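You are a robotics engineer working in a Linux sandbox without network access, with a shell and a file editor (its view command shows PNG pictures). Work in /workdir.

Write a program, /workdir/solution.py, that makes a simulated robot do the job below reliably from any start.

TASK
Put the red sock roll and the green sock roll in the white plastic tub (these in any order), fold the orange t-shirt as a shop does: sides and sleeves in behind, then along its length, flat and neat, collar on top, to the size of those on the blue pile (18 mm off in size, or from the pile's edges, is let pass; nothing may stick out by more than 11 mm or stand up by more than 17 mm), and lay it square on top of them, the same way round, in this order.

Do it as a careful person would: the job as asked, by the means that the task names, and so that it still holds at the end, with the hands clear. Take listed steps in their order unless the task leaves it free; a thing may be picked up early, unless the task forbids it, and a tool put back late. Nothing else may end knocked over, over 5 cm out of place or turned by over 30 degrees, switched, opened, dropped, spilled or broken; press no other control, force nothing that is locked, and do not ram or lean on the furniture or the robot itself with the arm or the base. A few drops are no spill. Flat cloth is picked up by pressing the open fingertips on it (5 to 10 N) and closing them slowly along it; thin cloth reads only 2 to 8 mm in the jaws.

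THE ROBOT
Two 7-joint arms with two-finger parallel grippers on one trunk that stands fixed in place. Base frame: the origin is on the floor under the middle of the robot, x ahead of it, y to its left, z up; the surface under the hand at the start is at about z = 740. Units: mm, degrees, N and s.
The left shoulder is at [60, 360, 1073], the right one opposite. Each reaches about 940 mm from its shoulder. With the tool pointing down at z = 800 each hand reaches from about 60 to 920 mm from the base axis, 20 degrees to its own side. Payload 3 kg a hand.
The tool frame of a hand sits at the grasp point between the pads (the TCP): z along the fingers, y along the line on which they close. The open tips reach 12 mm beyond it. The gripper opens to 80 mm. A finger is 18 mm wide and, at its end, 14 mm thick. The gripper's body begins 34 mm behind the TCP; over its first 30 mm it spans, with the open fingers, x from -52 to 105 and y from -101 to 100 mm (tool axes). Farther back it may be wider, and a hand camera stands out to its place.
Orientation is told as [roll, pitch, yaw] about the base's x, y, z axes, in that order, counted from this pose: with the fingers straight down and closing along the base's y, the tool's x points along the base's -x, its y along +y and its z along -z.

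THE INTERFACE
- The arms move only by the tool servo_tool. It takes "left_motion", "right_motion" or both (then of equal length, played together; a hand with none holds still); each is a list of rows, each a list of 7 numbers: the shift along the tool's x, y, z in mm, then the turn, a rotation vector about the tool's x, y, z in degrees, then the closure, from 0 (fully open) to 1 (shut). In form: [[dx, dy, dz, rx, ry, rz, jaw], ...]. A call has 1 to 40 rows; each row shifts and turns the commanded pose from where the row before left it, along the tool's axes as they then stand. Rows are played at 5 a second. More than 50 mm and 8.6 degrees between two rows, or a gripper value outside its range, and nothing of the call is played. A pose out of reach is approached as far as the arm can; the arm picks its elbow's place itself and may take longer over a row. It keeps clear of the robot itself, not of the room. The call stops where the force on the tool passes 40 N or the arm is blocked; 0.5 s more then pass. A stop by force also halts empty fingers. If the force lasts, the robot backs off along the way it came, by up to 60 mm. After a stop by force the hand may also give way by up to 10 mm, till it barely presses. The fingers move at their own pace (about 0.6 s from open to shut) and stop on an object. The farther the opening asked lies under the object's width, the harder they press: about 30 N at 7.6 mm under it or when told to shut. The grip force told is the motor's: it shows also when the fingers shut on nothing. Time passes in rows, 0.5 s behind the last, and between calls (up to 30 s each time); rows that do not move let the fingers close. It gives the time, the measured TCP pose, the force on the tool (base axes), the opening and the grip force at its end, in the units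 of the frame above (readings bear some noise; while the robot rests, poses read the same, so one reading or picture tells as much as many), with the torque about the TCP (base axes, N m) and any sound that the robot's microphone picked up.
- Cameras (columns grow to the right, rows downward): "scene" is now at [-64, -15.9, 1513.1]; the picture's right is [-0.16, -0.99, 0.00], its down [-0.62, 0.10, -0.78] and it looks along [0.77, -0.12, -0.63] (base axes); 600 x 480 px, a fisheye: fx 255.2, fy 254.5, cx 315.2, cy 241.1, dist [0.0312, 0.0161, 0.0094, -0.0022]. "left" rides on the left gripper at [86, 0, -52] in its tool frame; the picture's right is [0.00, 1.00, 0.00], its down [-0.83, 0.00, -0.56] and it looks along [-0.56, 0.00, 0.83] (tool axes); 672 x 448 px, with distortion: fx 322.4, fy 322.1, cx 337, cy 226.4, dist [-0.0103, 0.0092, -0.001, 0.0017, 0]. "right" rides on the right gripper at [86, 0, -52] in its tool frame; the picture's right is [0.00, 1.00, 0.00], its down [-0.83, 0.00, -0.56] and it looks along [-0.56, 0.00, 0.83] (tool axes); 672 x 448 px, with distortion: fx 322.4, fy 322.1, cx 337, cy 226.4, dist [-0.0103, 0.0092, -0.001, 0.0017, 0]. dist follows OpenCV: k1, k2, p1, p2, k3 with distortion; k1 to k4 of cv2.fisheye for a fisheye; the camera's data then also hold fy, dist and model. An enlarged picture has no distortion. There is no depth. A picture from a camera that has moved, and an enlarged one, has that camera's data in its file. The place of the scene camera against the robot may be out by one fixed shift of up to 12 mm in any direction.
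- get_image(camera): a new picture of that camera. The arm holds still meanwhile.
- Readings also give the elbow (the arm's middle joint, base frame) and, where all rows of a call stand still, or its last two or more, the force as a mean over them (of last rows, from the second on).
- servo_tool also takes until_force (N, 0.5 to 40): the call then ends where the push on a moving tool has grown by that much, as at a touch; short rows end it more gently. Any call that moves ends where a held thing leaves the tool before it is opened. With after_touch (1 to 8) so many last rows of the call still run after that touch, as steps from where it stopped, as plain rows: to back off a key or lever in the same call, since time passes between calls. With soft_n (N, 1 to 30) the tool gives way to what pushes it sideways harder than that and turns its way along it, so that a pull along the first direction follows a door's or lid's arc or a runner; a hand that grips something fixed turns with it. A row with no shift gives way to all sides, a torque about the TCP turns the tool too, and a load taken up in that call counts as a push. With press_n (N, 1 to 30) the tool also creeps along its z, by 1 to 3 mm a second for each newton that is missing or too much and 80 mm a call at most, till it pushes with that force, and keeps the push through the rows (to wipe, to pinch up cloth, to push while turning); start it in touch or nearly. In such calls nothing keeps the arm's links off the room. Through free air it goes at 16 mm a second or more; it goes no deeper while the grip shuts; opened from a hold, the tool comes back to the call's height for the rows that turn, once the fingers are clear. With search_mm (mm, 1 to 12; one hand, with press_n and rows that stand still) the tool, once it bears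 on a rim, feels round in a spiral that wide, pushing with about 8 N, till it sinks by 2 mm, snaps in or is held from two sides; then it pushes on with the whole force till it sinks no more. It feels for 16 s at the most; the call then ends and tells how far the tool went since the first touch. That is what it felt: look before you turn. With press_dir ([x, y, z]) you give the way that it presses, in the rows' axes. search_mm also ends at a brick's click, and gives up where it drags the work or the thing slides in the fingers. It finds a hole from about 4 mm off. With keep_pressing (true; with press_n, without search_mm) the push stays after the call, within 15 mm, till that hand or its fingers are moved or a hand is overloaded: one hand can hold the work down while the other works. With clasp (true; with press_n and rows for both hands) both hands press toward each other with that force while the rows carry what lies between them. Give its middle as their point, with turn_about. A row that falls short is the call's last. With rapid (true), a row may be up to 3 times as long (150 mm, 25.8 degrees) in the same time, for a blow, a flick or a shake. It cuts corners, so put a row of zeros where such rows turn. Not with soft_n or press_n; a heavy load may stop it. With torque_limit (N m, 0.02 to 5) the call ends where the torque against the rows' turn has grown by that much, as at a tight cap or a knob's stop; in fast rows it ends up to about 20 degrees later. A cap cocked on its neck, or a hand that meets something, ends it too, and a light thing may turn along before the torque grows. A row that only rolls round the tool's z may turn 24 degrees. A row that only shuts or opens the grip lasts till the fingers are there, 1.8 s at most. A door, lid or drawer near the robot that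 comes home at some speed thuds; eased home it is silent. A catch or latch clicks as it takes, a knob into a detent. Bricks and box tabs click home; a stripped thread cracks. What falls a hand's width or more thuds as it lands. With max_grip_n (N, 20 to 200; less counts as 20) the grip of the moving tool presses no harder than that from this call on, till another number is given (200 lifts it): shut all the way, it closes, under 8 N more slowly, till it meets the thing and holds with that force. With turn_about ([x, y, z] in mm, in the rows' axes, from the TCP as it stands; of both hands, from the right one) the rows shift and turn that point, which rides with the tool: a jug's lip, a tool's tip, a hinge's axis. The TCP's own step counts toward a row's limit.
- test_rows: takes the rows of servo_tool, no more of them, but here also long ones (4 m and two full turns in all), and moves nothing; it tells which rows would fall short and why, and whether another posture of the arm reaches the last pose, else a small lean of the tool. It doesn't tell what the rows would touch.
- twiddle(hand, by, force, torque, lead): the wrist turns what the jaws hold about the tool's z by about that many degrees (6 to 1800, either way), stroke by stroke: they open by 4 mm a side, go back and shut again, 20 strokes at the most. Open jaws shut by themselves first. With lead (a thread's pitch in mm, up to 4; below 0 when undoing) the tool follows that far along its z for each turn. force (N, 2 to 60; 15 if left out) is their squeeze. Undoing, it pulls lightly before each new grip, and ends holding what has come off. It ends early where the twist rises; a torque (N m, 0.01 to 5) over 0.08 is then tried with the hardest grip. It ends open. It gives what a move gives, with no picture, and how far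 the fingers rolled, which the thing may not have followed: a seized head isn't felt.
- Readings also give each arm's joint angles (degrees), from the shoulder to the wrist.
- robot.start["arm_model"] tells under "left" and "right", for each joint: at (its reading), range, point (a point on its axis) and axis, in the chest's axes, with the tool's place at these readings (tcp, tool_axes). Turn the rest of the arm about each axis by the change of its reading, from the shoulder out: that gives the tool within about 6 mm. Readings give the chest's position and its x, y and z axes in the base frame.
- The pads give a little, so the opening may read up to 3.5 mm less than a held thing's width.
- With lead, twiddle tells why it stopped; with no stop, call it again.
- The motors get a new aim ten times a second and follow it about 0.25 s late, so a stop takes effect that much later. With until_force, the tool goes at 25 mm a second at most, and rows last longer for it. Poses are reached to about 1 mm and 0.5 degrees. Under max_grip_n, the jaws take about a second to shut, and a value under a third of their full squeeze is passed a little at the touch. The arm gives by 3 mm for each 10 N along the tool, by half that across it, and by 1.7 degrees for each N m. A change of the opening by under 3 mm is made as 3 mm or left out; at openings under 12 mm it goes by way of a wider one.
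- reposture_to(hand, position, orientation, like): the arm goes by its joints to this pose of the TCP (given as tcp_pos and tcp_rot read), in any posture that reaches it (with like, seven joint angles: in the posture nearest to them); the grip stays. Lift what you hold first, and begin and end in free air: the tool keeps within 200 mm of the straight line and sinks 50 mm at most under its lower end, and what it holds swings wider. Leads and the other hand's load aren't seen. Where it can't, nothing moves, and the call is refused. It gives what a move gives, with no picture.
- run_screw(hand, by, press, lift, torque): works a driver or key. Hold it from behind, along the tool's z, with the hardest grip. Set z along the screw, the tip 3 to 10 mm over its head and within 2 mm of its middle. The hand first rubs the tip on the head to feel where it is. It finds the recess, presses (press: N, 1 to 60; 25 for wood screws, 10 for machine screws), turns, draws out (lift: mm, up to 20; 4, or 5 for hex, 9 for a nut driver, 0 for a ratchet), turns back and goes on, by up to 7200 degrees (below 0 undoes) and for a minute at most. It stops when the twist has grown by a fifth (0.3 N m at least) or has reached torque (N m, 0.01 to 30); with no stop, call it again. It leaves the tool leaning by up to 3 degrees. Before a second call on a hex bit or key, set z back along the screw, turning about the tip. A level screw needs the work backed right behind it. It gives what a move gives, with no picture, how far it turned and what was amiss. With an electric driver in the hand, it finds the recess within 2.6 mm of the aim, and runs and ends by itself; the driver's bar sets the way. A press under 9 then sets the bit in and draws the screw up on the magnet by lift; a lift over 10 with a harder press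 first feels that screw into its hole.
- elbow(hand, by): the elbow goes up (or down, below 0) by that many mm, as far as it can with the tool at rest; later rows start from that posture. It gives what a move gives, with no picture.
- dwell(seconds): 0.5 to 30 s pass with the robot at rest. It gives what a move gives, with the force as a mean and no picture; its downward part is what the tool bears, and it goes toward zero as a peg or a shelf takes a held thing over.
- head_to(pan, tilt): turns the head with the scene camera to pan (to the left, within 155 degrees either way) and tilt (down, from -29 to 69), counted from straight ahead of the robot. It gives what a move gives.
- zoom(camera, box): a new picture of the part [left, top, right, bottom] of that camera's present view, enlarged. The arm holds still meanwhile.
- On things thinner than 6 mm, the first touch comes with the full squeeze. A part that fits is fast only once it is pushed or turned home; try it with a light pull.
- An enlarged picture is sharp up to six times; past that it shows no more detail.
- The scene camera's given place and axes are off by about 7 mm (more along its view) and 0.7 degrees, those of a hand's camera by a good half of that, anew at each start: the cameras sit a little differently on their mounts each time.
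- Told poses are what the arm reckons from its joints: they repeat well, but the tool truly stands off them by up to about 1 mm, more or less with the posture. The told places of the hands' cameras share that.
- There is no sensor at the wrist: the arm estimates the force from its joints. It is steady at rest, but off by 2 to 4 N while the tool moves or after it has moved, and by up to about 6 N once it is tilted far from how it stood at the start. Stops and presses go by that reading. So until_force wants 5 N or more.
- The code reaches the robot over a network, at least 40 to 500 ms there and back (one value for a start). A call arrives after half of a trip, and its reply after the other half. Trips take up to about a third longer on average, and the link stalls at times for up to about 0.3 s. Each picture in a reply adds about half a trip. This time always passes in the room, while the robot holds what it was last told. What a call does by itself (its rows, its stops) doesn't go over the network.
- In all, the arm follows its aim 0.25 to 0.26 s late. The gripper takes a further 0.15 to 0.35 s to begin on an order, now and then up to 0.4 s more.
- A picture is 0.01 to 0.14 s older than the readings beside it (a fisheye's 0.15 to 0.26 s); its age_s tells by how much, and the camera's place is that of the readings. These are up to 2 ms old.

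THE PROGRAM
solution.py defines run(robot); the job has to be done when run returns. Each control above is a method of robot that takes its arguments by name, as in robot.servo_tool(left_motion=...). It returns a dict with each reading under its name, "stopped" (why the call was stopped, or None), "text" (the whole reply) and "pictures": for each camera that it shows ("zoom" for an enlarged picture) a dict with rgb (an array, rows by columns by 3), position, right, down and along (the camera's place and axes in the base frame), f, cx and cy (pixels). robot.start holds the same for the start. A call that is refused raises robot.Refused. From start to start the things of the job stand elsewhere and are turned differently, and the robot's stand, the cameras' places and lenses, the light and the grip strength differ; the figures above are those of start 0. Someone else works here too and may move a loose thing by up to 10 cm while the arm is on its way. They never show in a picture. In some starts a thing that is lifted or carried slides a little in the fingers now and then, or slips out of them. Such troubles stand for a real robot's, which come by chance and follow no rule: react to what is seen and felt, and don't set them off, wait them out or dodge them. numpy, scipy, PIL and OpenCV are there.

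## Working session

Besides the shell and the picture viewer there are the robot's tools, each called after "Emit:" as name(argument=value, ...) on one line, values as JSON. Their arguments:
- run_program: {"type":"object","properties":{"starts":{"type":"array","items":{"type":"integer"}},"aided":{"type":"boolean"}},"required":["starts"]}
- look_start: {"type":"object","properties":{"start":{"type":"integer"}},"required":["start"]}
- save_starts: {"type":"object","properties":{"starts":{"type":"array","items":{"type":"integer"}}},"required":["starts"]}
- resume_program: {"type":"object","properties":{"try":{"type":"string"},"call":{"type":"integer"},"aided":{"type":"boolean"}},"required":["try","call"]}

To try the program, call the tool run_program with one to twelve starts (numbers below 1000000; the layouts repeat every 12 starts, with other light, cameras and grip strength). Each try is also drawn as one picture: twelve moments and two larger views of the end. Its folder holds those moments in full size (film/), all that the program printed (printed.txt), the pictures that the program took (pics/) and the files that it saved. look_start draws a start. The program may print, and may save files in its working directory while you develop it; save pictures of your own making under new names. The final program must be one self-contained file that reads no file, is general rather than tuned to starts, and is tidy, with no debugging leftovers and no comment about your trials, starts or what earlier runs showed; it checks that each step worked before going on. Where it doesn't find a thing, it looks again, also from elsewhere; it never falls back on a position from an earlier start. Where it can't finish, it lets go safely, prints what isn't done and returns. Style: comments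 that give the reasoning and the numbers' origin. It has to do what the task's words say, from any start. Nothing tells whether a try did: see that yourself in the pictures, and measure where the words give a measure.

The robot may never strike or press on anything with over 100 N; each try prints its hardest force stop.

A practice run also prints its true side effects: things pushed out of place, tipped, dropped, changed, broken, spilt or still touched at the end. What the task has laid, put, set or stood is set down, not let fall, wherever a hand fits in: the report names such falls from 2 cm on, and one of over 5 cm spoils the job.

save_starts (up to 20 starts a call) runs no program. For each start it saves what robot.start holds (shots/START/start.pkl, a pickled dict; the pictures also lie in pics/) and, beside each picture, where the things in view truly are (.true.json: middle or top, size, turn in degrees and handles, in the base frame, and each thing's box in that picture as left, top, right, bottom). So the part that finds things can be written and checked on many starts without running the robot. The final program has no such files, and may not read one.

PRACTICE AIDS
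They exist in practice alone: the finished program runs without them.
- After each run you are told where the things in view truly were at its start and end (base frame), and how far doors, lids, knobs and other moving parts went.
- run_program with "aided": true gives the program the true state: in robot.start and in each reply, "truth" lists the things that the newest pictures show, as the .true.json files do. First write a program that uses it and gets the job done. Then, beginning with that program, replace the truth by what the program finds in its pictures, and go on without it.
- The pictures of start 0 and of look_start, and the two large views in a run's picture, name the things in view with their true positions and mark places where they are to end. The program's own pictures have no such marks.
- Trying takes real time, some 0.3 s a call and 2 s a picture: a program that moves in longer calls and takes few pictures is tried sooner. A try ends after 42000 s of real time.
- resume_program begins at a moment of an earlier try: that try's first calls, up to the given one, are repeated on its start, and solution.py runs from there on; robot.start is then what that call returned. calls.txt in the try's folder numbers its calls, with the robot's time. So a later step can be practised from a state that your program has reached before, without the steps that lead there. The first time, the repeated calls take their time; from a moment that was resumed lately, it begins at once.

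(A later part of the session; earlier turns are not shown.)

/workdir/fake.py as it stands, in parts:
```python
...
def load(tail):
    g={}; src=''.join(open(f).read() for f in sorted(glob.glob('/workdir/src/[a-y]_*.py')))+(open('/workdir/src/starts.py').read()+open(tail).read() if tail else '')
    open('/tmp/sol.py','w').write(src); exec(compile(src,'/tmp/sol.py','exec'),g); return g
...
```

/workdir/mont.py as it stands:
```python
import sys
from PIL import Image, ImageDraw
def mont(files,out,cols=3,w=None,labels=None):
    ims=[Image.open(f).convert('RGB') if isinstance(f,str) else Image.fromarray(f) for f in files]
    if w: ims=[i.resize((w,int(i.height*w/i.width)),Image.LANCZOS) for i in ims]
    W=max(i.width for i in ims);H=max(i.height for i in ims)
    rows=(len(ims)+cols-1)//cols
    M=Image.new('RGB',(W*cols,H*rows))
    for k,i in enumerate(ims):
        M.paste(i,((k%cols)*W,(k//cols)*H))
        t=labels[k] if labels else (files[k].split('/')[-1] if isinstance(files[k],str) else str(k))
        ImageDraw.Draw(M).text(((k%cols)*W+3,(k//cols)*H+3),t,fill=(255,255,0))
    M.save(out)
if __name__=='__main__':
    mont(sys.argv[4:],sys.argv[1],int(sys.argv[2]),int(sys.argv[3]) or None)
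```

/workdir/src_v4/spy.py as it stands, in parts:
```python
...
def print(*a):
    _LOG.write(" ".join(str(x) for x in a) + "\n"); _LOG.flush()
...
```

```bash
cd /workdir; cat src/x9.py src/spy.py build.sh fake.py stage.py show.py ed.py
```

```text
def which(robot):
    return min(STARTS, key=lambda n: np.linalg.norm(np.array(STARTS[n]) - np.r_[robot.start["left_tcp_pos"], robot.start["right_tcp_pos"]]))

def stroke(cell, style, goal):
    arms, box = cell.arms, cell.boxes["basket"]; push = goal.middle[0] > box.middle[0]
    def contact(b, play, z=0.0):
        beyond, lean = (-4 - play, 0.0 if style == "D" else 18.0) if push else (20 + play, 0.0)
        if push and style == "D": beyond -= 5
        along = heading(b.turn)
        return pose(b.middle + (beyond - b.length / 2) * along, b.top - 22 + z, b.turn, OPEN, lean * along)
    z0, z1 = (-6, 3) if style == "C" and push else (0, 0)
    start = contact(box, 18.0, z0)
    cell.travel(left=changed(start, z=CLEAR))
    if not arms.go({"left": changed(start, z=box.top + 12), "speed": 30}, {"left": start, "speed": 14}): return
    opt = {"B": dict(until_force=12), "F": dict(soft_n=4)}.get(style, {}) if push else {}
    legs = [{"left": contact(box, 0.0, z0), "speed": 9}]; stops = 0
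    speed = 10 if style == "G" else 22
    while stops < 6 and not arms.go(*legs, {"left": contact(goal, 0.0, z1), "speed": speed}, **opt):
        stops += 1; legs = []
    arms.go({"left": contact(goal, 12.0, z1)})
    cell.boxes["basket"] = goal
    b = cell.find("basket", "left")
    print("STROKE", "push" if push else "pull", style, "stops", stops, "goal", goal.middle, round(goal.turn), "got", b.middle, round(b.turn))

def arms_test(cell, n):
    arms = cell.arms; robot = cell.robot; up = 90
    P = lambda x, y, z, yaw, o=SHUT, lean=(0, 0): pose((x, y), z, yaw, o, lean)
    def go(**k): arms.go(k)
    go(left=cell.parked("left"), right=cell.viewpoint("right", -120)); go(right=P(666, -182, 850, 104))
    go(right=P(700, 100, 1350, 55)); go(right=P(600, -210, 1000, 55)); go(left=cell.viewpoint("left", 150)); go(left=P(641, 122, 850, -111))
    arms.go(pair(720, 40, 520, 420), pair(490, 60, 520, 400), pair(490, 60, 520, 270), pair(825, 70, 500, 110))
    go(right=cell.viewpoint("right", -30)); go(right=P(578, 26, 850, 40))
    arms.go(pair(620, 134, 424, 410), pair(470, 134, 424, 200), pair(830, 134, 424, 110))
    go(left=cell.viewpoint("left", 110), right=cell.parked("right"))
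    arms.go(pair(680, 134, 424, 110, yaw=90), pair(470, 134, 424, 380, yaw=90), pair(800, 134, 424, 110, yaw=90), pair(900, 134, 424, 380, yaw=90), pair(570, 134, 424, 110, yaw=90))
    go(left=cell.viewpoint("left", 110), right=cell.parked("right"))
    arms.go(pair(780, 134, 424, 110, yaw=90), pair(620, 134, 424, 200, yaw=90), pair(780, 134, 424, 110, yaw=90))
    go(left=cell.viewpoint("left", 110), right=cell.parked("right"))
    go(right=cell.viewpoint("right", -500)); go(right=P(655, -520, 860, 86, OPEN, (0, 15))); go(right=cell.viewpoint("right", -260))
    def reset():
        for h in HANDS:
            if n % 2: arms.now = robot.elbow(hand=h, by=200)
            else: arms.now = robot.reposture_to(hand=h, position=list(arms.now[h + "_tcp_pos"]), orientation=list(arms.now[h + "_tcp_rot"]), like=[0, 20, 0, 100, 0, 60, 0])
    y = (115, 155)[n // 6]; far, near = np.array([756.0, y]), np.array([579.0, y]); turn = 0.0; span = 177
    if n % 3 != 2: reset()
    cell.travel(right=pose(near - (20, 150), CLEAR + 60, turn, PINCH, 20 * heading(turn)), left=pose(far + (0, 110), CLEAR + 60, turn - 180, PINCH))
    if n % 3 != 0: reset()
    def at(middle, z, angle, speed):
        half = span / 2 * heading(angle)
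        return {"left": pose(middle + half, z, angle - 180, SHUT), "right": pose(middle - half, z, angle, SHUT, 20 * heading(angle)), "speed": speed}
    here = (far + near) / 2
    print("ARMS grip", arms.go(at(here, TABLE + 85, 0, 47)))
    last = np.array([572.0, y - 365]); touch = last + (250, 0)
    print("ARMS turn", arms.go(*(at(here + (touch - here) * k, 1035, 90 * k, 40) for k in np.linspace(0, 1, 5))))
    print("ARMS lay", arms.go(at(touch, 1003, 90, 26), at(last + (40, 0), 850, 90, 26)))

def run(robot):
    cell = Cell(robot); arms = cell.arms; n = which(robot)
    try:
        cell.survey()
        empty_basket(cell)
        home = cell.boxes["basket"]; far = home.moved((895 + home.length / 2, max(home.middle[1] - 20, 240.0)), 0.0)
        styles = "ABCDFG"
        for k in range(6):
            stroke(cell, styles[(k + n) % 6], far)
            if k < 5: stroke(cell, "A", home)
    except Trouble as t:
        print("TROUBLE", t)
    try:
        arms_test(cell, n)
    except (Trouble, robot.Refused) as t:
        print("TROUBLE", t)


import time as _time, json as _json
_LOG = open("log.txt", "a"); _ST = open("state.jsonl", "a")
def print(*a):
    _LOG.write(" ".join(str(x) for x in a) + "\n"); _LOG.flush()
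np.set_printoptions(precision=1, suppress=True, linewidth=200)
PEEK = globals().get("PEEK", False)
_CELL = []
_init = Cell.__init__
def _init2(self, robot):
    _init(self, robot); _CELL.append(self)
Cell.__init__ = _init2
def _box(b): return [list(map(float, b.middle)), float(b.turn), float(b.length), float(b.width), float(b.top)]
def _dump(n):
    if _CELL:
        c = _CELL[-1]
        _ST.write(_json.dumps(dict(n=n, errors={h: list(map(float, e)) for h, e in c.errors.items()}, boxes={k: _box(b) for k, b in c.boxes.items()},
            home={k: _box(b) for k, b in getattr(c, "home", {}).items()}, front=None if c.front is None else float(c.front), left_edge=float(min(c.left_edge, 9999)), lane=float(getattr(c, "lane", 0) or 0),
            yaw={h: float(v) for h, v in c.arms.yaw.items()}, opening={h: float(v) for h, v in c.arms.opening.items()})) + "\n"); _ST.flush()
def restore(robot, s):
    c = Cell(robot); c.errors = {h: np.array(e) for h, e in s["errors"].items()}; c.boxes = {k: Box(*b) for k, b in s["boxes"].items()}
    c.home = {k: Box(*b) for k, b in s["home"].items()}; c.front = s["front"]; c.left_edge = s.get("left_edge", 9999); c.lane = s["lane"]; c.arms.yaw = s["yaw"]; c.arms.opening = s["opening"]
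    robot._n = s["n"]
    return c
def peek(cell, box=(165, 70, 465, 370)):
    cell.robot.zoom(camera="scene", box=list(box))
class Spy:
    def __init__(self, robot):
        self._r = robot; self.start = robot.start; self.Refused = robot.Refused; self._t = robot.start["time"]; self._n = 0; self._w = _time.time()
    def __getattr__(self, name):
        def call(**k):
            _dump(self._n)
            r = getattr(self._r, name)(**k); self._n += 1
            s = "  #%d %s t=%.1f(+%.1f) w=%.0f" % (self._n, name[:5], r.get("time", self._t), r.get("time", self._t) - self._t, _time.time() - self._w); self._t = r.get("time", self._t)
            if name == "servo_tool":
                s += " %dr " % len(k.get("left_motion") or k.get("right_motion")) + " ".join(n for n in k if "motion" not in n)
                for h in HANDS:
                    if h + "_motion" in k:
                        s += " %s%s%s w%.1f F%s" % (h[0].upper(), np.round(r[h + "_tcp_pos"]).astype(int), np.round(r[h + "_tcp_rot"]).astype(int), r[h + "_width"], np.round(r[h + "_ft_force"]).astype(int)) + " e%s" % np.round(r[h + "_elbow"]).astype(int)
                s += " " + " ".join(l[:170] for l in r["text"].split("\n") if not l.startswith(("time", "left_", "right_", "chest", "head", "left joints", "right joints", "truth", "stops so far")))
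            elif name in ("elbow", "reposture_to"):
                h = k["hand"]; s += " %s %s%s e%s q%s " % (h, np.round(r[h + "_tcp_pos"]).astype(int), np.round(r[h + "_tcp_rot"]).astype(int), np.round(r[h + "_elbow"]).astype(int), np.round(r[h + "_joint angles"]).astype(int))
                s += " ".join(l[:170] for l in r["text"].split("\n") if not l.startswith(("time", "left_", "right_", "chest", "head", "left joints", "right joints", "truth", "stops so far")))
            elif name in ("get_image", "zoom"):
                s += " " + k["camera"]
                for t in r.get("truth") or []:
                    if "orange" in t.get("name", "") and t["lies_open"] != 0.19: s += " TRUTH %s top %d open %.2f" % (np.array(t["own_corners"] + [t["neck"]]).astype(int).tolist(), t["top_z"], t["lies_open"])
            print(s)
            if PEEK and name == "servo_tool" and not set(k) & {"press_n"} and any(0.8 < r[h + "_width"] < 14 and r[h + "_tcp_pos"][2] > 880 for h in HANDS):
                self.zoom(camera="scene", box=[165, 70, 465, 370])
            return r
        return call
_run = run
def run(robot):
    spy = Spy(robot)
    try:
        if robot.start['time'] == 0 and globals().get("HEAD", True): spy.head_to(pan=3, tilt=35)
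        _run(spy)
    except Exception:
        import traceback; print(traceback.format_exc()); raise
    finally:
        _dump(spy._n)
#!/bin/sh
# build.sh tail.py [more]  -> dev solution with logging
cd /workdir; cat src/[a-y]_*.py "$@" src/spy.py > solution.py; python3 -m py_compile solution.py
"""kinematic stand-in for the robot, with drawn pictures: checks code paths and reach only"""
import sys, glob, pickle, numpy as np, cv2, kin
from scipy.spatial.transform import Rotation as Rot
from layouts import L
def load(tail):
    g={}; src=''.join(open(f).read() for f in sorted(glob.glob('/workdir/src/[a-y]_*.py')))+(open('/workdir/src/starts.py').read()+open(tail).read() if tail else '')
    open('/tmp/sol.py','w').write(src); exec(compile(src,'/tmp/sol.py','exec'),g); return g
DOWN=np.diag([-1.,1,-1])
class Fake:
    class Refused(Exception): pass
    def __init__(s,g,n,ik=True):
        s.g=g; s.start=pickle.load(open(f'/workdir/shots/{n}/start.pkl','rb')); s.ik=ik
        s.p={h:np.array(s.start[h+'_tcp_pos'],float) for h in('left','right')}; s.R={h:DOWN.copy() for h in s.p}; s.w={h:80. for h in s.p}; s.q={h:None for h in s.p}
        B=g['Box']; l=dict(L[n]); l.setdefault('pile',(678,-334,-90))
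        s.box={'pile':B(l['pile'][:2],l['pile'][2]+90,226,205,781),'basket':B(l['basket'][:2],l['basket'][2]+90,310,234,800),'tub':B(l['tub'][:2],l['tub'][2],182,129,785)}
        s.edge=l['pile'][1]+910; s.shirt=s.box['basket'].middle+np.array([[-90,-70],[90,-70],[90,70],[-90,70]]); s.z=780; s.t=0; s.grip=4.0
    def reply(s):
        r={'stopped':None,'text':'','time':s.t}
        for h in s.p:
            r[h+'_tcp_pos']=s.p[h].copy(); r[h+'_tcp_rot']=Rot.from_matrix(s.R[h]@DOWN).as_euler('xyz',degrees=True); r[h+'_width']=s.w[h]; r[h+'_ft_force']=[0,0,0]; r[h+'_elbow']=[0,0,0]
        return r
    def servo_tool(s,left_motion=None,right_motion=None,**k):
        M={h:m for h,m in(('left',left_motion),('right',right_motion)) if m}; n=len(next(iter(M.values()))); assert n<=40 and all(len(m)==n for m in M.values())
        for i in range(n):
            for h,m in M.items():
                r=np.array(m[i]); assert np.linalg.norm(r[:3])<=50 and np.linalg.norm(r[3:6])<=8.6,(h,r)
                s.p[h]=s.p[h]+s.R[h]@r[:3]; s.R[h]=s.R[h]@Rot.from_rotvec(r[3:6],degrees=True).as_matrix(); s.w[h]=max(80*(1-r[6]),s.grip)
                if s.ik and np.abs(r[:6]).max()>0.01:
                    s.q[h],e,a,_=kin.ik(h,s.p[h],s.R[h],s.q[h],it=22)
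                    if e>3 or a>2: print('  !! IK',h,np.round(s.p[h]),np.round(Rot.from_matrix(s.R[h]@DOWN).as_euler('xyz',degrees=True)),'err %.0f %.0f'%(e,a),np.round(s.q[h]))
                P=s.p[h]+s.g['BODY']@s.R[h].T
                c=min([P[:,2].min()-740]+[np.maximum(b.gap(P),P[:,2]-b.top).min() for b in s.box.values()])
                if c<3: print('  !! body',h,np.round(s.p[h]),'%.0f'%c)
            d=np.linalg.norm(s.p['left']-s.p['right'])
            if d<250 and not getattr(s,'close',0): print('  !! hands %.0f'%d,np.round(s.p['left']),np.round(s.p['right']))
        s.t+=n*0.2+1.0
        return s.reply()
    def elbow(s,**k): return s.reply()
    def reposture_to(s,**k): return s.reply()
    def get_image(s,camera):
        R=s.R[camera]; pic=dict(position=s.p[camera]+R@[86,0,-52],right=R@[0,1,0],down=R@[-.829,0,-.559],along=R@[-.559,0,.829],f=322.,cx=337.,cy=226.)
        im=np.full((448,672,3),60,np.uint8)
        def poly(P,z,c):
            P=np.asarray(P,float); P=np.vstack([np.linspace(a,b,12) for a,b in zip(P,np.roll(P,-1,0))]); Q=np.c_[P,np.full(len(P),z)]
            Q=Q[(Q-pic['position'])@pic['along']>20]
            if len(Q)>2: cv2.fillPoly(im,[np.round(np.clip(np.stack(s.g['project'](pic,Q),1),-5000,5000)*16).astype(np.int32)],c,cv2.LINE_AA,4)
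        poly([[530,s.edge],[1370,s.edge],[1370,s.edge-1200],[530,s.edge-1200]],740,(160,128,92))
        for n,c in(('pile',(70,92,122)),('basket',(130,128,120)),('tub',(190,188,176))):
            for z in np.linspace(745,s.box[n].top,5): poly(s.box[n].corners(),z,c)
        poly(s.shirt,s.z,(210,143,66)); pic['rgb']=im; s.last=im
        return dict(s.reply(),pictures={camera:pic})
def stage(g,f):
    half=g['NECK']+g['SHOULDER']+g['CUFF']+[(187,200),(180,260),(180,g['LENGTH'])]; full=np.array(half+g['mirrored'](half),float); Lie=g['Lie']
    def after(name,fn,before=None):
        old=g[name]
        def new(*a,**k):
            print('>>',name,'t=%.0f'%f.t)
            if before: before(*a)
            r=old(*a,**k); fn(*a); return r
        g[name]=new
    def put(P,z=743): f.shirt=P; f.z=z
    g['mount_errors']=lambda p:{h:np.zeros(6) for h in f.p}; g['put_socks_away']=lambda c:c.find('tub','right')
    y=f.box['basket'].middle[1]-117
    oc=g['carry']
    def carry(cell,*l,**k):
        if f.z==780: put(np.array([[650,y-330],[740,y-200],[700,y-60],[580,y-100]]))
        return oc(cell,*l,**k)
    g['carry']=carry
    after('take_end',lambda *a:0,lambda *a:put(np.array([[690,130],[700,-50],[600,-200],[590,0]])))
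    after('lay_diagonal',lambda c,y:put(Lie((612,y-142),38).at(full)))
    after('spread',lambda c,*a:put(Lie((745,c.lane-257),88).at(np.clip(full,(-999,0),(130,999)))))
    after('fold_near_side',lambda c,*a:put(Lie((667,c.lane-257),90).at(np.clip(full,(-105,0),(999,999)))))
    after('fold_far_side',lambda *a:put(np.c_[np.minimum(f.shirt[:,0],772),f.shirt[:,1]]))
    after('fold_onto_pile',lambda *a:(put(f.box['pile'].moved(f.box['pile'].middle,f.box['pile'].turn).corners(),795),setattr(f,'close',0)),lambda *a:setattr(f,'close',1))
    g['Sight'].ring=lambda *a:0.08; g['peek']=lambda *a:0
    sl=g['Cell'].slide
    def slide(self,name,hand,goal,contact,within):
        print('>> slide',name,np.round(goal.middle),'t=%.0f'%f.t); full=name; name=name.split()[-1]
        if np.linalg.norm(goal.middle-self.boxes[full].middle)<within: return self.boxes[full]
        keep=f.box.pop(name); fd=self.find
        def find(*a): 
            if name=='pile' and f.z>790: f.shirt=f.shirt+goal.middle-keep.middle
            f.box[name]=keep.moved(goal.middle,goal.turn); del self.find; return fd(*a)
        self.find=find; return sl(self,full,hand,goal,contact,within)
    g['Cell'].slide=slide
if __name__=='__main__':
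    np.set_printoptions(precision=1,suppress=True,linewidth=200)
    for n in map(int,sys.argv[2:]):
        print('=====',n); g=load(sys.argv[1] if sys.argv[1]!='-' else None); f=Fake(g,n); stage(g,f)
        try: g['run'](f)
        except KeyError as e: print('KeyError',e); cv2.imwrite('/workdir/view/m.png',f.last[...,::-1])
        print('t=%.0f'%f.t)
"""python3 stage.py RUN key starts... : plan views of the picture logged just before the note line `key`"""
from pv9 import *
import sys
def before(run,key):
    pics=pics_with_truth(run); last=None; out=[]; k=0
    for l in open(run+'/log.txt'):
        m=re.match(r'\s+#(\d+) (get_i|zoom)',l)
        if m:
            if m[2]=='get_i': last=pics[k]
            k+=1
        elif l.startswith(key): out.append(last)
    return out
if __name__=='__main__':
    ims=[];lab=[]
    for s in sys.argv[3:]:
        for n,c,t,f in before('runs/%s_start%s'%(sys.argv[1],s),sys.argv[2]):
            ims.append(planview(load_pic(f),480,980,-200,440,res=1.0,marks=t or ())); lab.append('s%s #%d'%(s,n))
    mont(ims,'view/a.png',3,labels=lab)
from pv9 import *
import sys
def show(run,first=0,last=999,cols=2,out='view/a.png',res=0.9,box=(470,960,-230,430)):
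    ims=[];lab=[]
    for n,c,t,f in pics_with_truth('runs/'+run):
        if not first<=n<=last: continue
        if c in('zoom','scene'):
            im=Image.open(f).convert('RGB'); h=int((box[1]-box[0])/res); ims.append(np.array(im.resize((int(im.width*h/im.height),h))))
        else: ims.append(planview(load_pic(f),*box,res=res,marks=t or ()))
        lab.append('%s #%d %s'%(run,n,c))
    return ims,lab
if __name__=='__main__':
    ims,lab=show(sys.argv[1],*map(int,sys.argv[2:4])); mont(ims,'view/a.png',3 if len(ims)>4 else 2,labels=lab)
def sub(p,a,b):
    s=open(p).read(); assert s.count(a)==1,(p,a,s.count(a)); open(p,'w').write(s.replace(a,b))
```

```bash
cd /workdir; for s in 0 1 2 3 4 5 7 8; do echo == $s; grep -hE " elbow t=| repos t=" runs/012_start$s/log.txt | cut -c1-260; done; echo; grep -hiE "stop" runs/012_start*/log.txt | grep -v STROKE | cut -c1-330 | head -30
```

```text
== 0
  #116 repos t=293.0(+3.3) w=3268 left [ 672  112 1113][ 0 11  0] e[ 265  290 1317] q[17 27  6 73  1 90 22] 
  #117 repos t=294.2(+1.2) w=3274 right [ 673 -260 1116][ 0 10  0] e[ 237 -339 1347] q[ 4 18  6 86  0 86 10] 
== 1
  #116 elbow t=290.1(+1.0) w=2817 left [ 672  110 1115][ 0 10  0] e[ 267  301 1318] q[10 27 15 74 -2 89 24] left hand out of reach, approached as far as the arm can: row 1
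  #117 elbow t=291.2(+1.1) w=2822 right [ 670 -259 1114][ 0 10  0] e[ 235 -349 1349] q[-3 18 14 87 -3 85 12] right hand out of reach, approached as far as the arm can: row 1
  #119 elbow t=298.6(+1.5) w=2859 left [757 225 927][  0   0 180] e[ 317  342 1274] q[  -1   38   15   86  -11   57 -163] left hand out of reach, approached as far as the arm can: row 1
  #120 elbow t=299.6(+1.0) w=2864 right [554 -34 927][  0 -20   0] e[ 202 -290 1359] q[ 18  14  15 128 -35  25  63] right hand out of reach, approached as far as the arm can: row 1
== 2
  #121 repos t=315.3(+2.2) w=3637 left [756 225 928][  0   0 180] e[ 356  487 1128] q[ -38   79   87   81  -79   89 -137] 
  #122 repos t=317.2(+1.9) w=3641 right [553 -34 928][  0 -20   0] e[ 178 -260 1360] q[ 48  14 -14 129 -21  22  52] 
== 3
  #112 elbow t=286.1(+1.3) w=3399 left [ 673  110 1115][ 0 10  0] e[ 284  332 1309] q[ -6  32  38  73 -14  91  30] left hand out of reach, approached as far as the arm can: row 1
  #113 elbow t=287.0(+0.9) w=3402 right [ 672 -262 1115][ 0 10  0] e[ 236 -346 1348] q[ 0 18 11 86 -2 86 10] right hand out of reach, approached as far as the arm can: row 1
== 4
  #112 repos t=281.1(+1.5) w=2735 left [ 672  108 1114][ 0 10  0] e[ 263  290 1319] q[16 27  7 74  0 89 23] 
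  #113 repos t=282.4(+1.3) w=2741 right [ 672 -261 1116][ 1 10  0] e[ 234 -338 1349] q[ 5 18  4 86  1 86  9] 
  #115 repos t=290.9(+3.3) w=2784 left [756 224 927][  0   0 180] e[ 356  487 1126] q[ -38   80   87   81  -79   89 -137] 
  #116 repos t=292.4(+1.5) w=2790 right [555 -35 926][  0 -20   0] e[ 180 -258 1359] q[ 48  14 -15 129 -21  22  53] 
== 5
  #117 elbow t=288.8(+1.7) w=2944 left [756 224 927][   0    0 -180] e[ 319  353 1272] q[  -5   39   20   86  -15   58 -160] left hand out of reach, approached as far as the arm can: row 1
  #118 elbow t=289.7(+0.9) w=2949 right [554 -34 926][  0 -20   0] e[ 200 -287 1359] q[ 21  14  12 128 -34  25  62] right hand out of reach, approached as far as the arm can: row 1
== 7
  #121 elbow t=289.6(+1.0) w=3604 left [ 673  112 1114][ 0 10  0] e[ 265  289 1318] q[17 27  5 73  1 90 22] left hand out of reach, approached as far as the arm can: row 1
  #122 elbow t=290.5(+0.9) w=3606 right [ 671 -260 1114][ 0 10  0] e[ 234 -348 1349] q[-3 18 14 87 -3 85 11] right hand out of reach, approached as far as the arm can: row 1
  #124 elbow t=297.6(+1.2) w=3621 left [756 264 927][   0    0 -180] e[ 313  358 1280] q[  -4   36   15   89  -10   56 -166] left hand out of reach, approached as far as the arm can: row 1
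  #125 elbow t=298.5(+0.9) w=3623 right [554   5 928][  0 -20   0] e[ 211 -274 1350] q[ 23  18  14 123 -35  28  66] right hand out of reach, approached as far as the arm can: row 1
== 8
  #118 repos t=279.2(+1.7) w=2791 left [756 265 927][  0   0 180] e[ 344  511 1132] q[ -43   78   86   84  -78   88 -140] 
  #119 repos t=280.6(+1.4) w=2797 right [554   5 928][  0 -20   0] e[ 183 -241 1351] q[ 51  17 -14 124 -20  24  55] 

  #37 servo t=86.9(+4.1) w=2191 17r until_force L[637 377 790][  0 -18  -7] w79.5 F[-2  1 -1] e[ 295  363 1300] stopped in row 6 (left hand): the force on the tool passed its limit at 40 N (the readings are from after the stop); the commanded pose is now the measured one
  #38 servo t=91.7(+4.8) w=2250 12r until_force L[731 366 789][  0 -18  -5] w79.5 F[-1  0 -1] e[ 329  338 1256] stopped in row 5 (left hand): the force on the tool changed by as much as was asked; the commanded pose now lies on the row's line, as far along as the tool got
  #39 servo t=93.6(+1.9) w=2267 8r until_force L[752 363 790][  0 -18  -4] w79.5 F[-1  1 -1] e[ 336  334 1245] stopped in row 2 (left hand): the force on the tool passed its limit at 40 N (the readings are from after the stop); the commanded pose is now the measured one
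  #40 servo t=97.1(+3.5) w=2307 7r until_force L[816 357 790][  0 -18  -2] w79.5 F[-1  1 -2] e[ 359  327 1200] stopped in row 4 (left hand): the force on the tool passed its limit at 40 N (the readings are from after the stop); the commanded pose is now the measured one
  #41 servo t=99.2(+2.1) w=2321 4r until_force L[843 353 791][  1 -18  -2] w79.5 F[-1  0 -1] e[ 368  326 1177] stopped in row 2 (left hand): the force on the tool passed its limit at 40 N (the readings are from after the stop); the commanded pose is now the measured one
  #42 servo t=100.9(+1.7) w=2333 3r until_force L[861 351 790][  0 -18  -1] w79.5 F[ 0  1 -2] e[ 374  329 1156] stopped in row 2 (left hand): the force on the tool passed its limit at 40 N (the readings are from after the stop); the commanded pose is now the measured one
  #78 servo t=177.4(+2.0) w=2717 17r soft_n L[646 379 789][ -1 -17  -7] w79.5 F[-1 -1 -1] e[ 298  301 1289] stopped in row 7 (left hand): the force on the tool passed its limit at 40 N (the readings are from after the stop); the commanded pose is now the measured one
  #91 servo t=206.5(+3.6) w=2867 35r  L[676 371 790][  0 -18  -7] w79.5 F[-2  0 -2] e[ 305  273 1271] stopped in row 15 (left hand): the force on the tool passed its limit at 40 N (the readings are from after the stop); the commanded pose is now the measured one
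  #92 servo t=209.0(+2.5) w=2884 22r  L[750 363 790][  0 -17  -5] w79.5 F[ 0  0 -2] e[ 330  261 1227] stopped in row 10 (left hand): the force on the tool passed its limit at 40 N (the readings are from after the stop); the commanded pose is now the measured one
  #25 servo t=58.8(+4.3) w=1325 18r until_force L[642 330 789][  0 -18  -3] w80.0 F[-2 -1 -3] e[ 298  375 1296] stopped in row 7 (left hand): the force on the tool passed its limit at 40 N (the readings are from after the stop); the commanded pose is now the measured one
  #26 servo t=60.3(+1.5) w=1338 12r until_force L[653 330 790][  0 -18  -3] w80.0 F[ 0 -3 -2] e[ 301  376 1293] stopped in row 1 (left hand): the force on the tool passed its limit at 40 N (the readings are from after the stop); the commanded pose is now the measured one
  #27 servo t=61.6(+1.3) w=1347 11r until_force L[661 328 789][  0 -18  -3] w80.0 F[0 0 0] e[ 305  376 1289] stopped in row 1 (left hand): the force on the tool passed its limit at 40 N (the readings are from after the stop); the commanded pose is now the measured one
  #28 servo t=70.6(+9.0) w=1418 11r until_force L[859 309 790][  0 -18   0] w80.0 F[ 0  0 -2] e[ 376  367 1157] stopped in row 10 (left hand): the force on the tool passed its limit at 40 N (the readings are from after the stop); the commanded pose is now the measured one
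  #41 servo t=97.2(+1.6) w=1596 16r  L[609 328 783][  0 -18  -4] w80.0 F[-1  0 -2] e[ 290  361 1305] stopped in row 5 (left hand): the force on the tool passed its limit at 40 N (the readings are from after the stop); the commanded pose is now the measured one
  #42 servo t=100.8(+3.6) w=1622 13r  L[885 305 793][  0 -18   0] w80.0 F[ 0  0 -1] e[ 383  354 1124] stopped in row 13 (left hand): the force on the tool passed its limit at 40 N (the readings are from after the stop); the commanded pose is now the measured one
  #67 servo t=152.8(+3.1) w=1938 16r soft_n L[769 313 791][  0 -17  -2] w80.0 F[0 0 2] e[ 344  360 1235] stopped in row 12 (left hand): the force on the tool passed its limit at 40 N (the readings are from after the stop); the commanded pose is now the measured one
  #80 servo t=181.5(+4.9) w=2159 34r  L[743 315 790][  0 -18  -2] w80.0 F[ 0 -2 -2] e[ 334  356 1251] stopped in row 21 (left hand): the force on the tool passed its limit at 40 N (the readings are from after the stop); the commanded pose is now the measured one
  #49 servo t=101.6(+4.4) w=1675 36r  L[696 399 789][  0 -18   6] w80.0 F[-2  0  1] e[ 310  437 1268] stopped in row 18 (left hand): the force on the tool passed its limit at 46 N (the readings are from after the stop); the commanded pose is now the measured one
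  #98 servo t=185.0(+3.9) w=2207 18r until_force L[614 400 790][  0 -18   7] w80.0 F[-1  0 -1] e[ 278  448 1300] stopped in row 6 (left hand): the force on the tool passed its limit at 40 N (the readings are from after the stop); the commanded pose is now the measured one
  #99 servo t=188.0(+3.0) w=2230 13r until_force L[663 399 790][  0 -18   7] w80.0 F[ 0 -1  0] e[ 293  461 1278] stopped in row 3 (left hand): the force on the tool passed its limit at 40 N (the readings are from after the stop); the commanded pose is now the measured one
  #100 servo t=189.7(+1.7) w=2253 11r until_force L[679 398 790][  0 -17   6] w80.0 F[ 2  0 -1] e[ 299  463 1271] stopped in row 2 (left hand): the force on the tool passed its limit at 40 N (the readings are from after the stop); the commanded pose is now the measured one
  #101 servo t=191.4(+1.7) w=2268 10r until_force L[692 397 790][  0 -17   6] w80.0 F[ 1  0 -1] e[ 304  465 1263] stopped in row 2 (left hand): the force on the tool passed its limit at 40 N (the readings are from after the stop); the commanded pose is now the measured one
  #138 servo t=266.0(+2.4) w=2701 17r  L[656 397 789][0 0 6] w80.0 F[0 0 0] e[ 291  498 1258] stopped in row 8 (left hand): the force on the tool passed its limit at 40 N (the readings are from after the stop); the commanded pose is now the measured one
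  #25 servo t=65.2(+3.0) w=2414 35r  L[626 239 790][  0 -18  -4] w79.6 F[-1  0  2] e[ 297  348 1297] stopped in row 11 (left hand): the force on the tool passed its limit at 40 N (the readings are from after the stop); the commanded pose is now the measured one
  #26 servo t=70.1(+4.9) w=2445 27r  L[804 240 790][  0 -18  -1] w79.6 F[-2  2 -1] e[ 362  362 1198] stopped in row 20 (left hand): the force on the tool passed its limit at 40 N (the readings are from after the stop); the commanded pose is now the measured one
  #27 servo t=71.4(+1.3) w=2453 9r  L[811 240 790][  0 -18  -1] w79.6 F[-2  2  0] e[ 364  361 1192] stopped in row 3 (left hand): the force on the tool passed its limit at 40 N (the readings are from after the stop); the commanded pose is now the measured one
  #52 servo t=131.2(+6.7) w=2765 18r until_force L[681 230 791][  0 -18  -3] w79.6 F[ 1  0 -1] e[ 323  393 1264] stopped in row 9 (left hand): the force on the tool passed its limit at 40 N (the readings are from after the stop); the commanded pose is now the measured one
  #53 servo t=133.5(+2.3) w=2779 10r until_force L[712 232 790][  0 -18  -2] w79.6 F[0 3 0] e[ 334  397 1247] stopped in row 2 (left hand): the force on the tool passed its limit at 40 N (the readings are from after the stop); the commanded pose is now the measured one
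  #54 servo t=135.8(+2.3) w=2793 8r until_force L[741 233 791][  0 -18  -2] w79.6 F[0 0 0] e[ 344  398 1230] stopped in row 2 (left hand): the force on the tool passed its limit at 40 N (the readings are from after the stop); the commanded pose is now the measured one
  #67 servo t=167.8(+1.7) w=2963 18r  L[562 224 783][  0 -18  -5] w79.6 F[-2  2  0] e[ 288  383 1306] stopped in row 5 (left hand): the force on the tool passed its limit at 40 N (the readings are from after the stop); the commanded pose is now the measured one
```

```bash
cd /workdir; for s in 1 2 3; do echo == $s; tail -22 runs/012_start$s/log.txt | cut -c1-250; done
```

```text
== 1
  #105 servo t=248.1(+2.8) w=2599 6r  R[577  25 863][ 0  0 40] w0.0 F[-1  0 -1] e[ 273 -249 1295] 
  #106 servo t=253.6(+5.5) w=2624 22r  L[830 346 862][  0   0 -85] w0.0 F[-1  0 -1] e[ 367  382 1182] R[828 -79 863][-8 -3 85] w0.0 F[0 0 0] e[ 366 -270 1142] 
  #107 servo t=257.0(+3.4) w=2643 13r  L[ 673  110 1114][ 0 10  0] w80.0 F[ 0  2 -2] e[ 265  293 1318] R[ 500 -539 1043][0 0 0] w79.8 F[-1  1  0] e[  80 -372 1399] 
  #108 servo t=266.5(+9.5) w=2695 40r  L[ 798  344 1050][ 17   0 -90] w0.0 F[0 0 0] e[ 275  381 1318] R[ 796  -78 1045][-24  -7  92] w0.0 F[ 1 -1  1] e[ 296 -304 1292] 
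  #109 servo t=269.4(+2.9) w=2708 7r  L[571 346 861][  0   0 -90] w0.0 F[ 0  0 -2] e[ 219  378 1358] R[570 -78 863][ 0  0 90] w0.0 F[ 0 -1 -1] e[ 258 -304 1326] 
  #110 servo t=272.5(+3.1) w=2726 11r  L[ 671  110 1115][ 0 10  0] w79.8 F[-2  0 -1] e[ 267  300 1319] R[ 500 -541 1042][0 0 0] w79.6 F[0 0 0] e[  83 -370 1399] 
  #111 servo t=277.6(+5.1) w=2753 21r  L[781 345 860][  0   0 -90] w0.0 F[ 0  0 -1] e[ 342  403 1233] R[781 -78 861][ 0  0 90] w0.0 F[-1  0 -1] e[ 360 -277 1172] 
  #112 servo t=281.2(+3.6) w=2772 13r  L[ 671  110 1116][ 0 10  0] w80.0 F[-2  0 -1] e[ 267  301 1319] R[ 498 -540 1042][0 0 0] w80.0 F[-1 -1  0] e[  80 -370 1399] 
  #113 servo t=283.0(+1.8) w=2780 5r  R[ 672 -499 1113][ 0 10  0] w80.0 F[-1 -1  0] e[ 240 -402 1343] 
  #114 servo t=286.1(+3.1) w=2795 11r  R[ 655 -523  872][  1 -15  86] w80.0 F[ 0 -1  0] e[ 260 -473 1305] 
  #115 servo t=289.1(+3.0) w=2812 11r  R[ 670 -258 1114][ 0 10  0] w80.0 F[-1 -1  0] e[ 235 -349 1348] 
  #116 elbow t=290.1(+1.0) w=2817 left [ 672  110 1115][ 0 10  0] e[ 267  301 1318] q[10 27 15 74 -2 89 24] left hand out of reach, approached as far as the arm can: row 1
  #117 elbow t=291.2(+1.1) w=2822 right [ 670 -259 1114][ 0 10  0] e[ 235 -349 1349] q[-3 18 14 87 -3 85 12] right hand out of reach, approached as far as the arm can: row 1
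  #118 servo t=297.1(+5.9) w=2852 22r  L[757 225 927][  0   0 180] w39.1 F[ 0  1 -2] e[ 327  389 1259] R[554 -34 927][  0 -20   0] w39.1 F[0 0 1] e[ 202 -290 1359] 
  #119 elbow t=298.6(+1.5) w=2859 left [757 225 927][  0   0 180] e[ 317  342 1274] q[  -1   38   15   86  -11   57 -163] left hand out of reach, approached as far as the arm can: row 1
  #120 elbow t=299.6(+1.0) w=2864 right [554 -34 927][  0 -20   0] e[ 202 -290 1359] q[ 18  14  15 128 -35  25  63] right hand out of reach, approached as far as the arm can: row 1
  #121 servo t=301.3(+1.7) w=2875 4r  L[755 115 837][  0   0 180] w0.0 F[-2 -1  1] e[ 348  291 1210] R[574 116 836][  0 -20   0] w0.0 F[ 0 -1 -1] e[ 273 -200 1262] 
ARMS grip True
  #122 servo t=307.7(+6.4) w=2908 23r  L[ 816 -157 1044][ 42 -25 -99] w0.0 F[ 0 -2 -2] e[ 346  221 1147] R[ 823 -344 1045][  0 -20  90] w0.0 F[ 0 -1 -1] e[ 343 -418 1225] 
ARMS turn True
  #123 servo t=310.8(+3.1) w=2924 12r  L[ 610 -160  863][  0   0 -90] w0.0 F[ 0  0 -2] e[ 333  213 1176] R[ 612 -343  860][  0 -20  90] w0.0 F[ 1 -1 -2] e[ 243 -443 1330] 
ARMS lay True
== 2
  #107 servo t=259.4(+5.7) w=3415 24r  L[825 320 863][  0   0 -85] w0.0 F[1 0 2] e[ 368  440 1148] R[ 824 -180  862][ 0  0 85] w0.0 F[ 0 -1 -1] e[ 373 -315 1153] 
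  #108 servo t=262.5(+3.1) w=3431 11r  R[ 672  -31 1115][ 0 10  0] w79.6 F[ 1 -2  2] e[ 289 -261 1284] 
  #109 servo t=264.5(+2.0) w=3441 6r  R[577  25 862][ 0  0 40] w0.0 F[2 0 0] e[ 276 -253 1293] 
  #110 servo t=270.4(+5.9) w=3471 22r  L[830 346 862][  0   0 -85] w0.0 F[2 0 2] e[ 368  442 1146] R[829 -78 863][-7 -3 85] w0.0 F[2 0 1] e[ 368 -271 1135] 
  #111 servo t=274.6(+4.2) w=3495 13r  L[ 672  111 1114][ 0 10  0] w80.0 F[1 0 0] e[ 297  355 1298] R[ 499 -540 1039][0 0 0] w80.0 F[0 0 1] e[  82 -370 1399] 
  #112 servo t=284.1(+9.5) w=3546 40r  L[ 797  345 1051][ 17   0 -90] w0.0 F[ 2 -2  0] e[ 284  481 1278] R[ 796  -80 1048][-24  -8  92] w0.0 F[ 1  0 -1] e[ 298 -313 1291] 
  #113 servo t=286.5(+2.4) w=3556 7r  L[570 348 862][  0   0 -90] w0.0 F[2 0 1] e[ 215  514 1316] R[570 -77 862][ 0  0 90] w0.0 F[ 1  0 -1] e[ 260 -307 1326] 
  #114 servo t=290.2(+3.7) w=3572 11r  L[ 672  109 1114][ 0 10  0] w80.0 F[2 0 2] e[ 295  351 1300] R[ 502 -538 1042][0 0 0] w80.0 F[ 1 -1 -1] e[  85 -369 1399] 
  #115 servo t=295.9(+5.7) w=3594 21r  L[779 347 862][  0   0 -90] w0.0 F[ 1 -1  0] e[ 339  479 1194] R[781 -80 862][ 0  0 90] w0.0 F[ 3  1 -1] e[ 361 -284 1173] 
  #116 servo t=299.3(+3.4) w=3602 13r  L[ 673  111 1114][ 0 10  0] w80.0 F[2 0 0] e[ 294  351 1300] R[ 499 -540 1043][0 0 0] w80.0 F[ 3 -2 -1] e[  82 -366 1399] 
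  #117 servo t=301.4(+2.1) w=3607 5r  R[ 672 -499 1115][ 0 10  0] w80.0 F[ 2 -2 -1] e[ 237 -407 1343] 
  #118 servo t=304.3(+2.9) w=3613 11r  R[ 655 -524  872][  1 -15  86] w80.0 F[ 1 -1 -1] e[ 258 -479 1304] 
  #119 servo t=307.3(+3.0) w=3619 11r  R[ 673 -261 1115][ 0 10  0] w80.0 F[ 2  0 -1] e[ 238 -352 1347] 
  #120 servo t=313.1(+5.8) w=3632 22r  L[756 226 927][  0   0 180] w40.0 F[ 3 -1  1] e[ 345  462 1196] R[553 -34 927][  0 -20   0] w39.0 F[ 1 -2 -1] e[ 202 -293 1359] 
  #121 repos t=315.3(+2.2) w=3637 left [756 225 928][  0   0 180] e[ 356  487 1128] q[ -38   79   87   81  -79   89 -137] 
  #122 repos t=317.2(+1.9) w=3641 right [553 -34 928][  0 -20   0] e[ 178 -260 1360] q[ 48  14 -14 129 -21  22  52] 
  #123 servo t=319.6(+2.4) w=3646 4r  L[756 116 836][  0   0 180] w0.0 F[ 1 -1  0] e[ 382  411 1091] R[575 115 837][  0 -20   0] w0.0 F[ 2  0 -1] e[ 230 -157 1264] 
ARMS grip True
  #124 servo t=325.1(+5.5) w=3658 23r  L[ 815 -156 1044][ 42 -24 -99] w0.0 F[ 1 -3 -1] e[ 360  238 1116] R[ 822 -343 1046][  0 -20  90] w0.0 F[-1 -1 -2] e[ 344 -378 1233] 
ARMS turn True
  #125 servo t=328.2(+3.1) w=3667 12r  L[ 612 -160  862][  0   0 -90] w0.0 F[3 1 1] e[ 364  246 1110] R[ 612 -343  860][  0 -20  90] w0.0 F[0 1 0] e[ 249 -367 1339] 
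ARMS lay True
== 3
  #99 servo t=235.0(+6.2) w=3168 24r  L[824 320 860][  0   0 -85] w0.0 F[0 0 2] e[ 368  444 1140] R[ 825 -179  863][ 0  0 85] w0.0 F[-1 -1 -2] e[ 372 -311 1156] 
  #100 servo t=238.6(+3.6) w=3184 11r  R[ 672  -31 1114][ 0 10  0] w80.1 F[ 0 -1 -1] e[ 287 -256 1283] 
  #101 servo t=240.5(+1.9) w=3192 6r  R[576  26 862][ 0  0 40] w0.0 F[0 0 0] e[ 269 -244 1295] 
  #102 servo t=246.4(+5.9) w=3217 22r  L[830 348 863][  0   0 -85] w0.0 F[ 0 -2 -2] e[ 367  447 1142] R[829 -78 863][-7 -3 85] w0.0 F[0 0 0] e[ 366 -266 1137] 
  #103 servo t=250.4(+4.0) w=3236 13r  L[ 672  110 1115][ 0 10  0] w79.8 F[ 0 -1  0] e[ 303  364 1291] R[ 500 -541 1041][0 0 0] w79.6 F[ 1 -1  0] e[  82 -375 1398] 
  #104 servo t=259.8(+9.4) w=3281 40r  L[ 797  345 1051][ 17   0 -90] w0.0 F[0 1 0] e[ 287  493 1266] R[ 797  -81 1049][-25  -8  92] w0.0 F[0 0 1] e[ 294 -303 1294] 
  #105 servo t=262.0(+2.2) w=3292 7r  L[570 345 862][  0   0 -90] w0.0 F[ 0 -2  0] e[ 214  539 1299] R[569 -78 863][ 0  0 90] w0.0 F[0 0 0] e[ 254 -298 1328] 
  #106 servo t=265.6(+3.6) w=3308 11r  L[ 672  109 1114][ 0 10  0] w79.8 F[-1  0  1] e[ 299  357 1296] R[ 501 -539 1043][0 0 0] w80.1 F[0 0 1] e[  81 -373 1399] 
  #107 servo t=271.2(+5.6) w=3333 21r  L[780 347 863][  0   0 -90] w0.0 F[0 0 0] e[ 339  488 1184] R[779 -78 861][ 0  0 90] w0.0 F[ 1 -1  0] e[ 359 -278 1175] 
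  #108 servo t=275.1(+3.9) w=3350 13r  L[ 673  110 1115][ 0 10  0] w79.8 F[1 0 0] e[ 300  356 1295] R[ 501 -540 1041][0 0 0] w80.1 F[0 0 0] e[  83 -371 1399] 
  #109 servo t=277.5(+2.4) w=3361 5r  R[ 672 -501 1115][ 0 10  0] w80.1 F[ 1  0 -1] e[ 239 -402 1343] 
  #110 servo t=281.1(+3.6) w=3377 11r  R[ 655 -522  871][  1 -15  86] w80.1 F[ 0 -1  1] e[ 263 -464 1307] 
  #111 servo t=284.8(+3.7) w=3393 11r  R[ 672 -262 1115][ 0 10  0] w80.1 F[ 1 -1  0] e[ 236 -346 1348] 
  #112 elbow t=286.1(+1.3) w=3399 left [ 673  110 1115][ 0 10  0] e[ 284  332 1309] q[ -6  32  38  73 -14  91  30] left hand out of reach, approached as far as the arm can: row 1
  #113 elbow t=287.0(+0.9) w=3402 right [ 672 -262 1115][ 0 10  0] e[ 236 -346 1348] q[ 0 18 11 86 -2 86 10] right hand out of reach, approached as far as the arm can: row 1
  #114 servo t=293.5(+6.5) w=3433 22r  L[756 223 926][   0    0 -180] w40.3 F[-1  1 -1] e[ 339  435 1226] R[554 -35 926][  0 -20   0] w39.0 F[0 0 1] e[ 199 -287 1359] 
  #115 servo t=295.0(+1.5) w=3442 4r  L[755 115 838][  0   0 180] w0.0 F[ 1 -2  1] e[ 373  374 1164] R[574 115 837][  0 -20   0] w0.0 F[0 0 1] e[ 272 -199 1263] 
ARMS grip True
  #116 servo t=300.2(+5.2) w=3468 23r  L[ 815 -156 1044][ 41 -24 -99] w0.0 F[ 1 -1  1] e[ 348  222 1144] R[ 823 -343 1044][  0 -20  90] w0.0 F[ 0 -1  0] e[ 343 -414 1227] 
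ARMS turn True
  #117 servo t=303.2(+3.0) w=3484 12r  L[ 612 -161  861][  0   0 -90] w0.0 F[ 2 -1  0] e[ 336  216 1171] R[ 613 -341  861][  0 -20  90] w0.0 F[ 0 -1 -1] e[ 244 -434 1332] 
ARMS lay True
```

```bash
cd /workdir; cat pv9.py planview.py dev.py | head -80; ls runs/012_start1/ runs/012_start1/pics | head -60; ls shots/1 shots/1/pics; python3 -c "
import json,glob
for f in glob.glob('shots/1/pics/*scene*.true.json'): print(json.dumps(json.load(open(f)))[:2500])"
```

```text
from planview import *
from mont import mont
import re,glob,ast
def pics_with_truth(run):
    """list of (callno, camera, truth, picfile) for hand pictures, in order"""
    files=sorted(f for f in glob.glob(run+'/pics/*.png') if not os.path.basename(f).startswith('000'))
    out=[];k=0
    for l in open(run+'/log.txt'):
        m=re.match(r'\s+#(\d+) (get_i|zoom)\S* .*w=\d+ (\w+)( TRUTH (\[.*\]\]))?',l)
        if m:
            out.append((int(m[1]),m[3] if m[2]!='zoom' else 'zoom',ast.literal_eval(m[5]) if m[5] else None,files[k])); k+=1
    return out
if __name__=='__main__':
    ims=[];lab=[]
    for s in (0,1,2,4,5,6,8,9):
        for n,c,t,f in pics_with_truth('runs/009_start%d'%s):
            if c=='left' and t and 850<max(p[2] for p in t)<920:
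                ims.append(planview(load_pic(f),520,860,-300,200,res=0.8,marks=t)); lab.append('%d #%d'%(s,n)); break
    mont(ims,'view/a.png',3,labels=lab)
from dev import *
import sys
g=load_src(); project=g['project']
def planview(p,x0=480,x1=1000,y0=-500,y1=200,z=743,res=0.6,marks=()):
    xs=np.arange(x1,x0,-res); ys=np.arange(y1,y0,-res)
    G=np.stack(np.broadcast_arrays(xs[:,None],ys[None,:],z),-1)
    u,v=project(p,G); im=cv2.remap(p['rgb'],u.astype(np.float32),v.astype(np.float32),cv2.INTER_CUBIC)
    for x in range(int(np.ceil(x0/50)*50),int(x1),50):
        r=int((x1-x)/res); cv2.line(im,(0,r),(12,r),(255,255,255),1); cv2.putText(im,str(x),(14,r+4),0,0.4,(255,255,255),1)
        for y in range(int(np.ceil(y0/50)*50),int(y1),50): cv2.circle(im,(int((y1-y)/res),r),1,(255,255,255),-1)
    for y in range(int(np.ceil(y0/50)*50),int(y1),50):
        c=int((y1-y)/res); cv2.line(im,(c,0),(c,12),(255,255,255),1); cv2.putText(im,str(y),(c-12,24),0,0.4,(255,255,255),1)
    for k,m in enumerate(marks):
        c=(int((y1-m[1])/res),int((x1-m[0])/res)); cv2.circle(im,c,4,(0,0,255),1); cv2.putText(im,'ABCDN'[k%5],(c[0]+5,c[1]),0,0.5,(0,0,255),1)
    return im
import json, glob, os, pickle, numpy as np, cv2
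from PIL import Image
def load_src(*names):
    g={}
    fs=sorted(glob.glob('/workdir/src/[a-y]_*.py'))
    exec(compile(''.join(open(f).read() for f in fs),'sol','exec'),g)
    return g
def load_pic(path):
    path=path.replace('.png','').replace('.json','')
    p=json.load(open(path+'.json'))
    for k in ('position','right','down','along'): p[k]=np.array(p[k],float)
    p['rgb']=np.array(Image.open(path+'.png').convert('RGB'))
    return p
runs/012_start1/:
calls.txt
film
film.png
log.txt
pics
printed.txt
solution.py
state.jsonl

runs/012_start1/pics:
000_left.json
000_left.png
000_right.json
000_right.png
000_scene.json
000_scene.png
003_left.json
003_left.png
006_left.json
006_left.png
008_left.json
008_left.png
011_right.json
011_right.png
013_right.json
013_right.png
016_right.json
016_right.png
019_left.json
019_left.png
020_right.json
020_right.png
022_left.json
022_left.png
028_left.json
028_left.png
042_left.json
042_left.png
050_left.json
050_left.png
060_left.json
060_left.png
068_left.json
068_left.png
076_left.json
076_left.png
084_left.json
084_left.png
092_left.json
092_left.png
099_left.json
099_left.png
108_left.json
108_left.png
115_left.json
115_left.png
122_left.json
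122_left.png
shots/1:
pics
start.pkl

shots/1/pics:
000_left.json
000_left.png
000_left.true.json
000_right.json
000_right.png
000_right.true.json
000_scene.json
000_scene.png
000_scene.true.json
{"time_s": 0.0, "things": [{"name": "red sock roll", "centre": [669.0, -173.0, 762.0], "size": [64.0, 53.0, 45.0], "yaw": -75.0, "tilt": 0, "foot_top_z": [740.0, 785.0], "box": [388, 260, 406, 272]}, {"name": "tub", "top": [917.0, -275.0, 744.0], "size": [174.0, 119.0], "yaw": -90.0}, {"name": "green sock roll", "centre": [767.0, -191.0, 762.0], "size": [64.0, 53.0, 45.0], "yaw": -98.0, "tilt": 0, "foot_top_z": [740.0, 785.0], "box": [392, 243, 408, 256]}, {"name": "orange t-shirt", "centre": [742.0, 318.0, 769.0], "corners": [[644.0, 431.0, 748.0], [616.0, 305.0, 761.0], [815.0, 223.0, 756.0], [853.0, 322.0, 759.0]], "top_z": 828.0, "own_corners": [[737.0, 233.0, 746.0], [774.0, 314.0, 758.0], [641.0, 304.0, 745.0], [814.0, 297.0, 745.0]], "lies_open": 0.19, "neck": [660.0, 390.0, 747.0], "box": [255, 224, 310, 259]}, {"name": "folded blue t-shirt", "centre": [685.0, -374.0, 771.0], "size": [215.0, 244.0, 21.0], "yaw": -83.0, "tilt": 0, "foot_top_z": [761.0, 781.0], "box": [415, 248, 472, 292]}, {"name": "grey laundry basket", "centre": [739.0, 326.0, 770.0], "size": [230.0, 305.0, 60.0], "yaw": -94.0, "tilt": 0, "foot_top_z": [740.0, 800.0], "box": [244, 215, 318, 270]}, {"name": "folded blue t-shirt", "centre": [692.0, -378.0, 750.0], "size": [215.0, 244.0, 21.0], "yaw": -86.0, "tilt": 0, "foot_top_z": [740.0, 761.0], "box": [415, 254, 470, 294]}]}
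```

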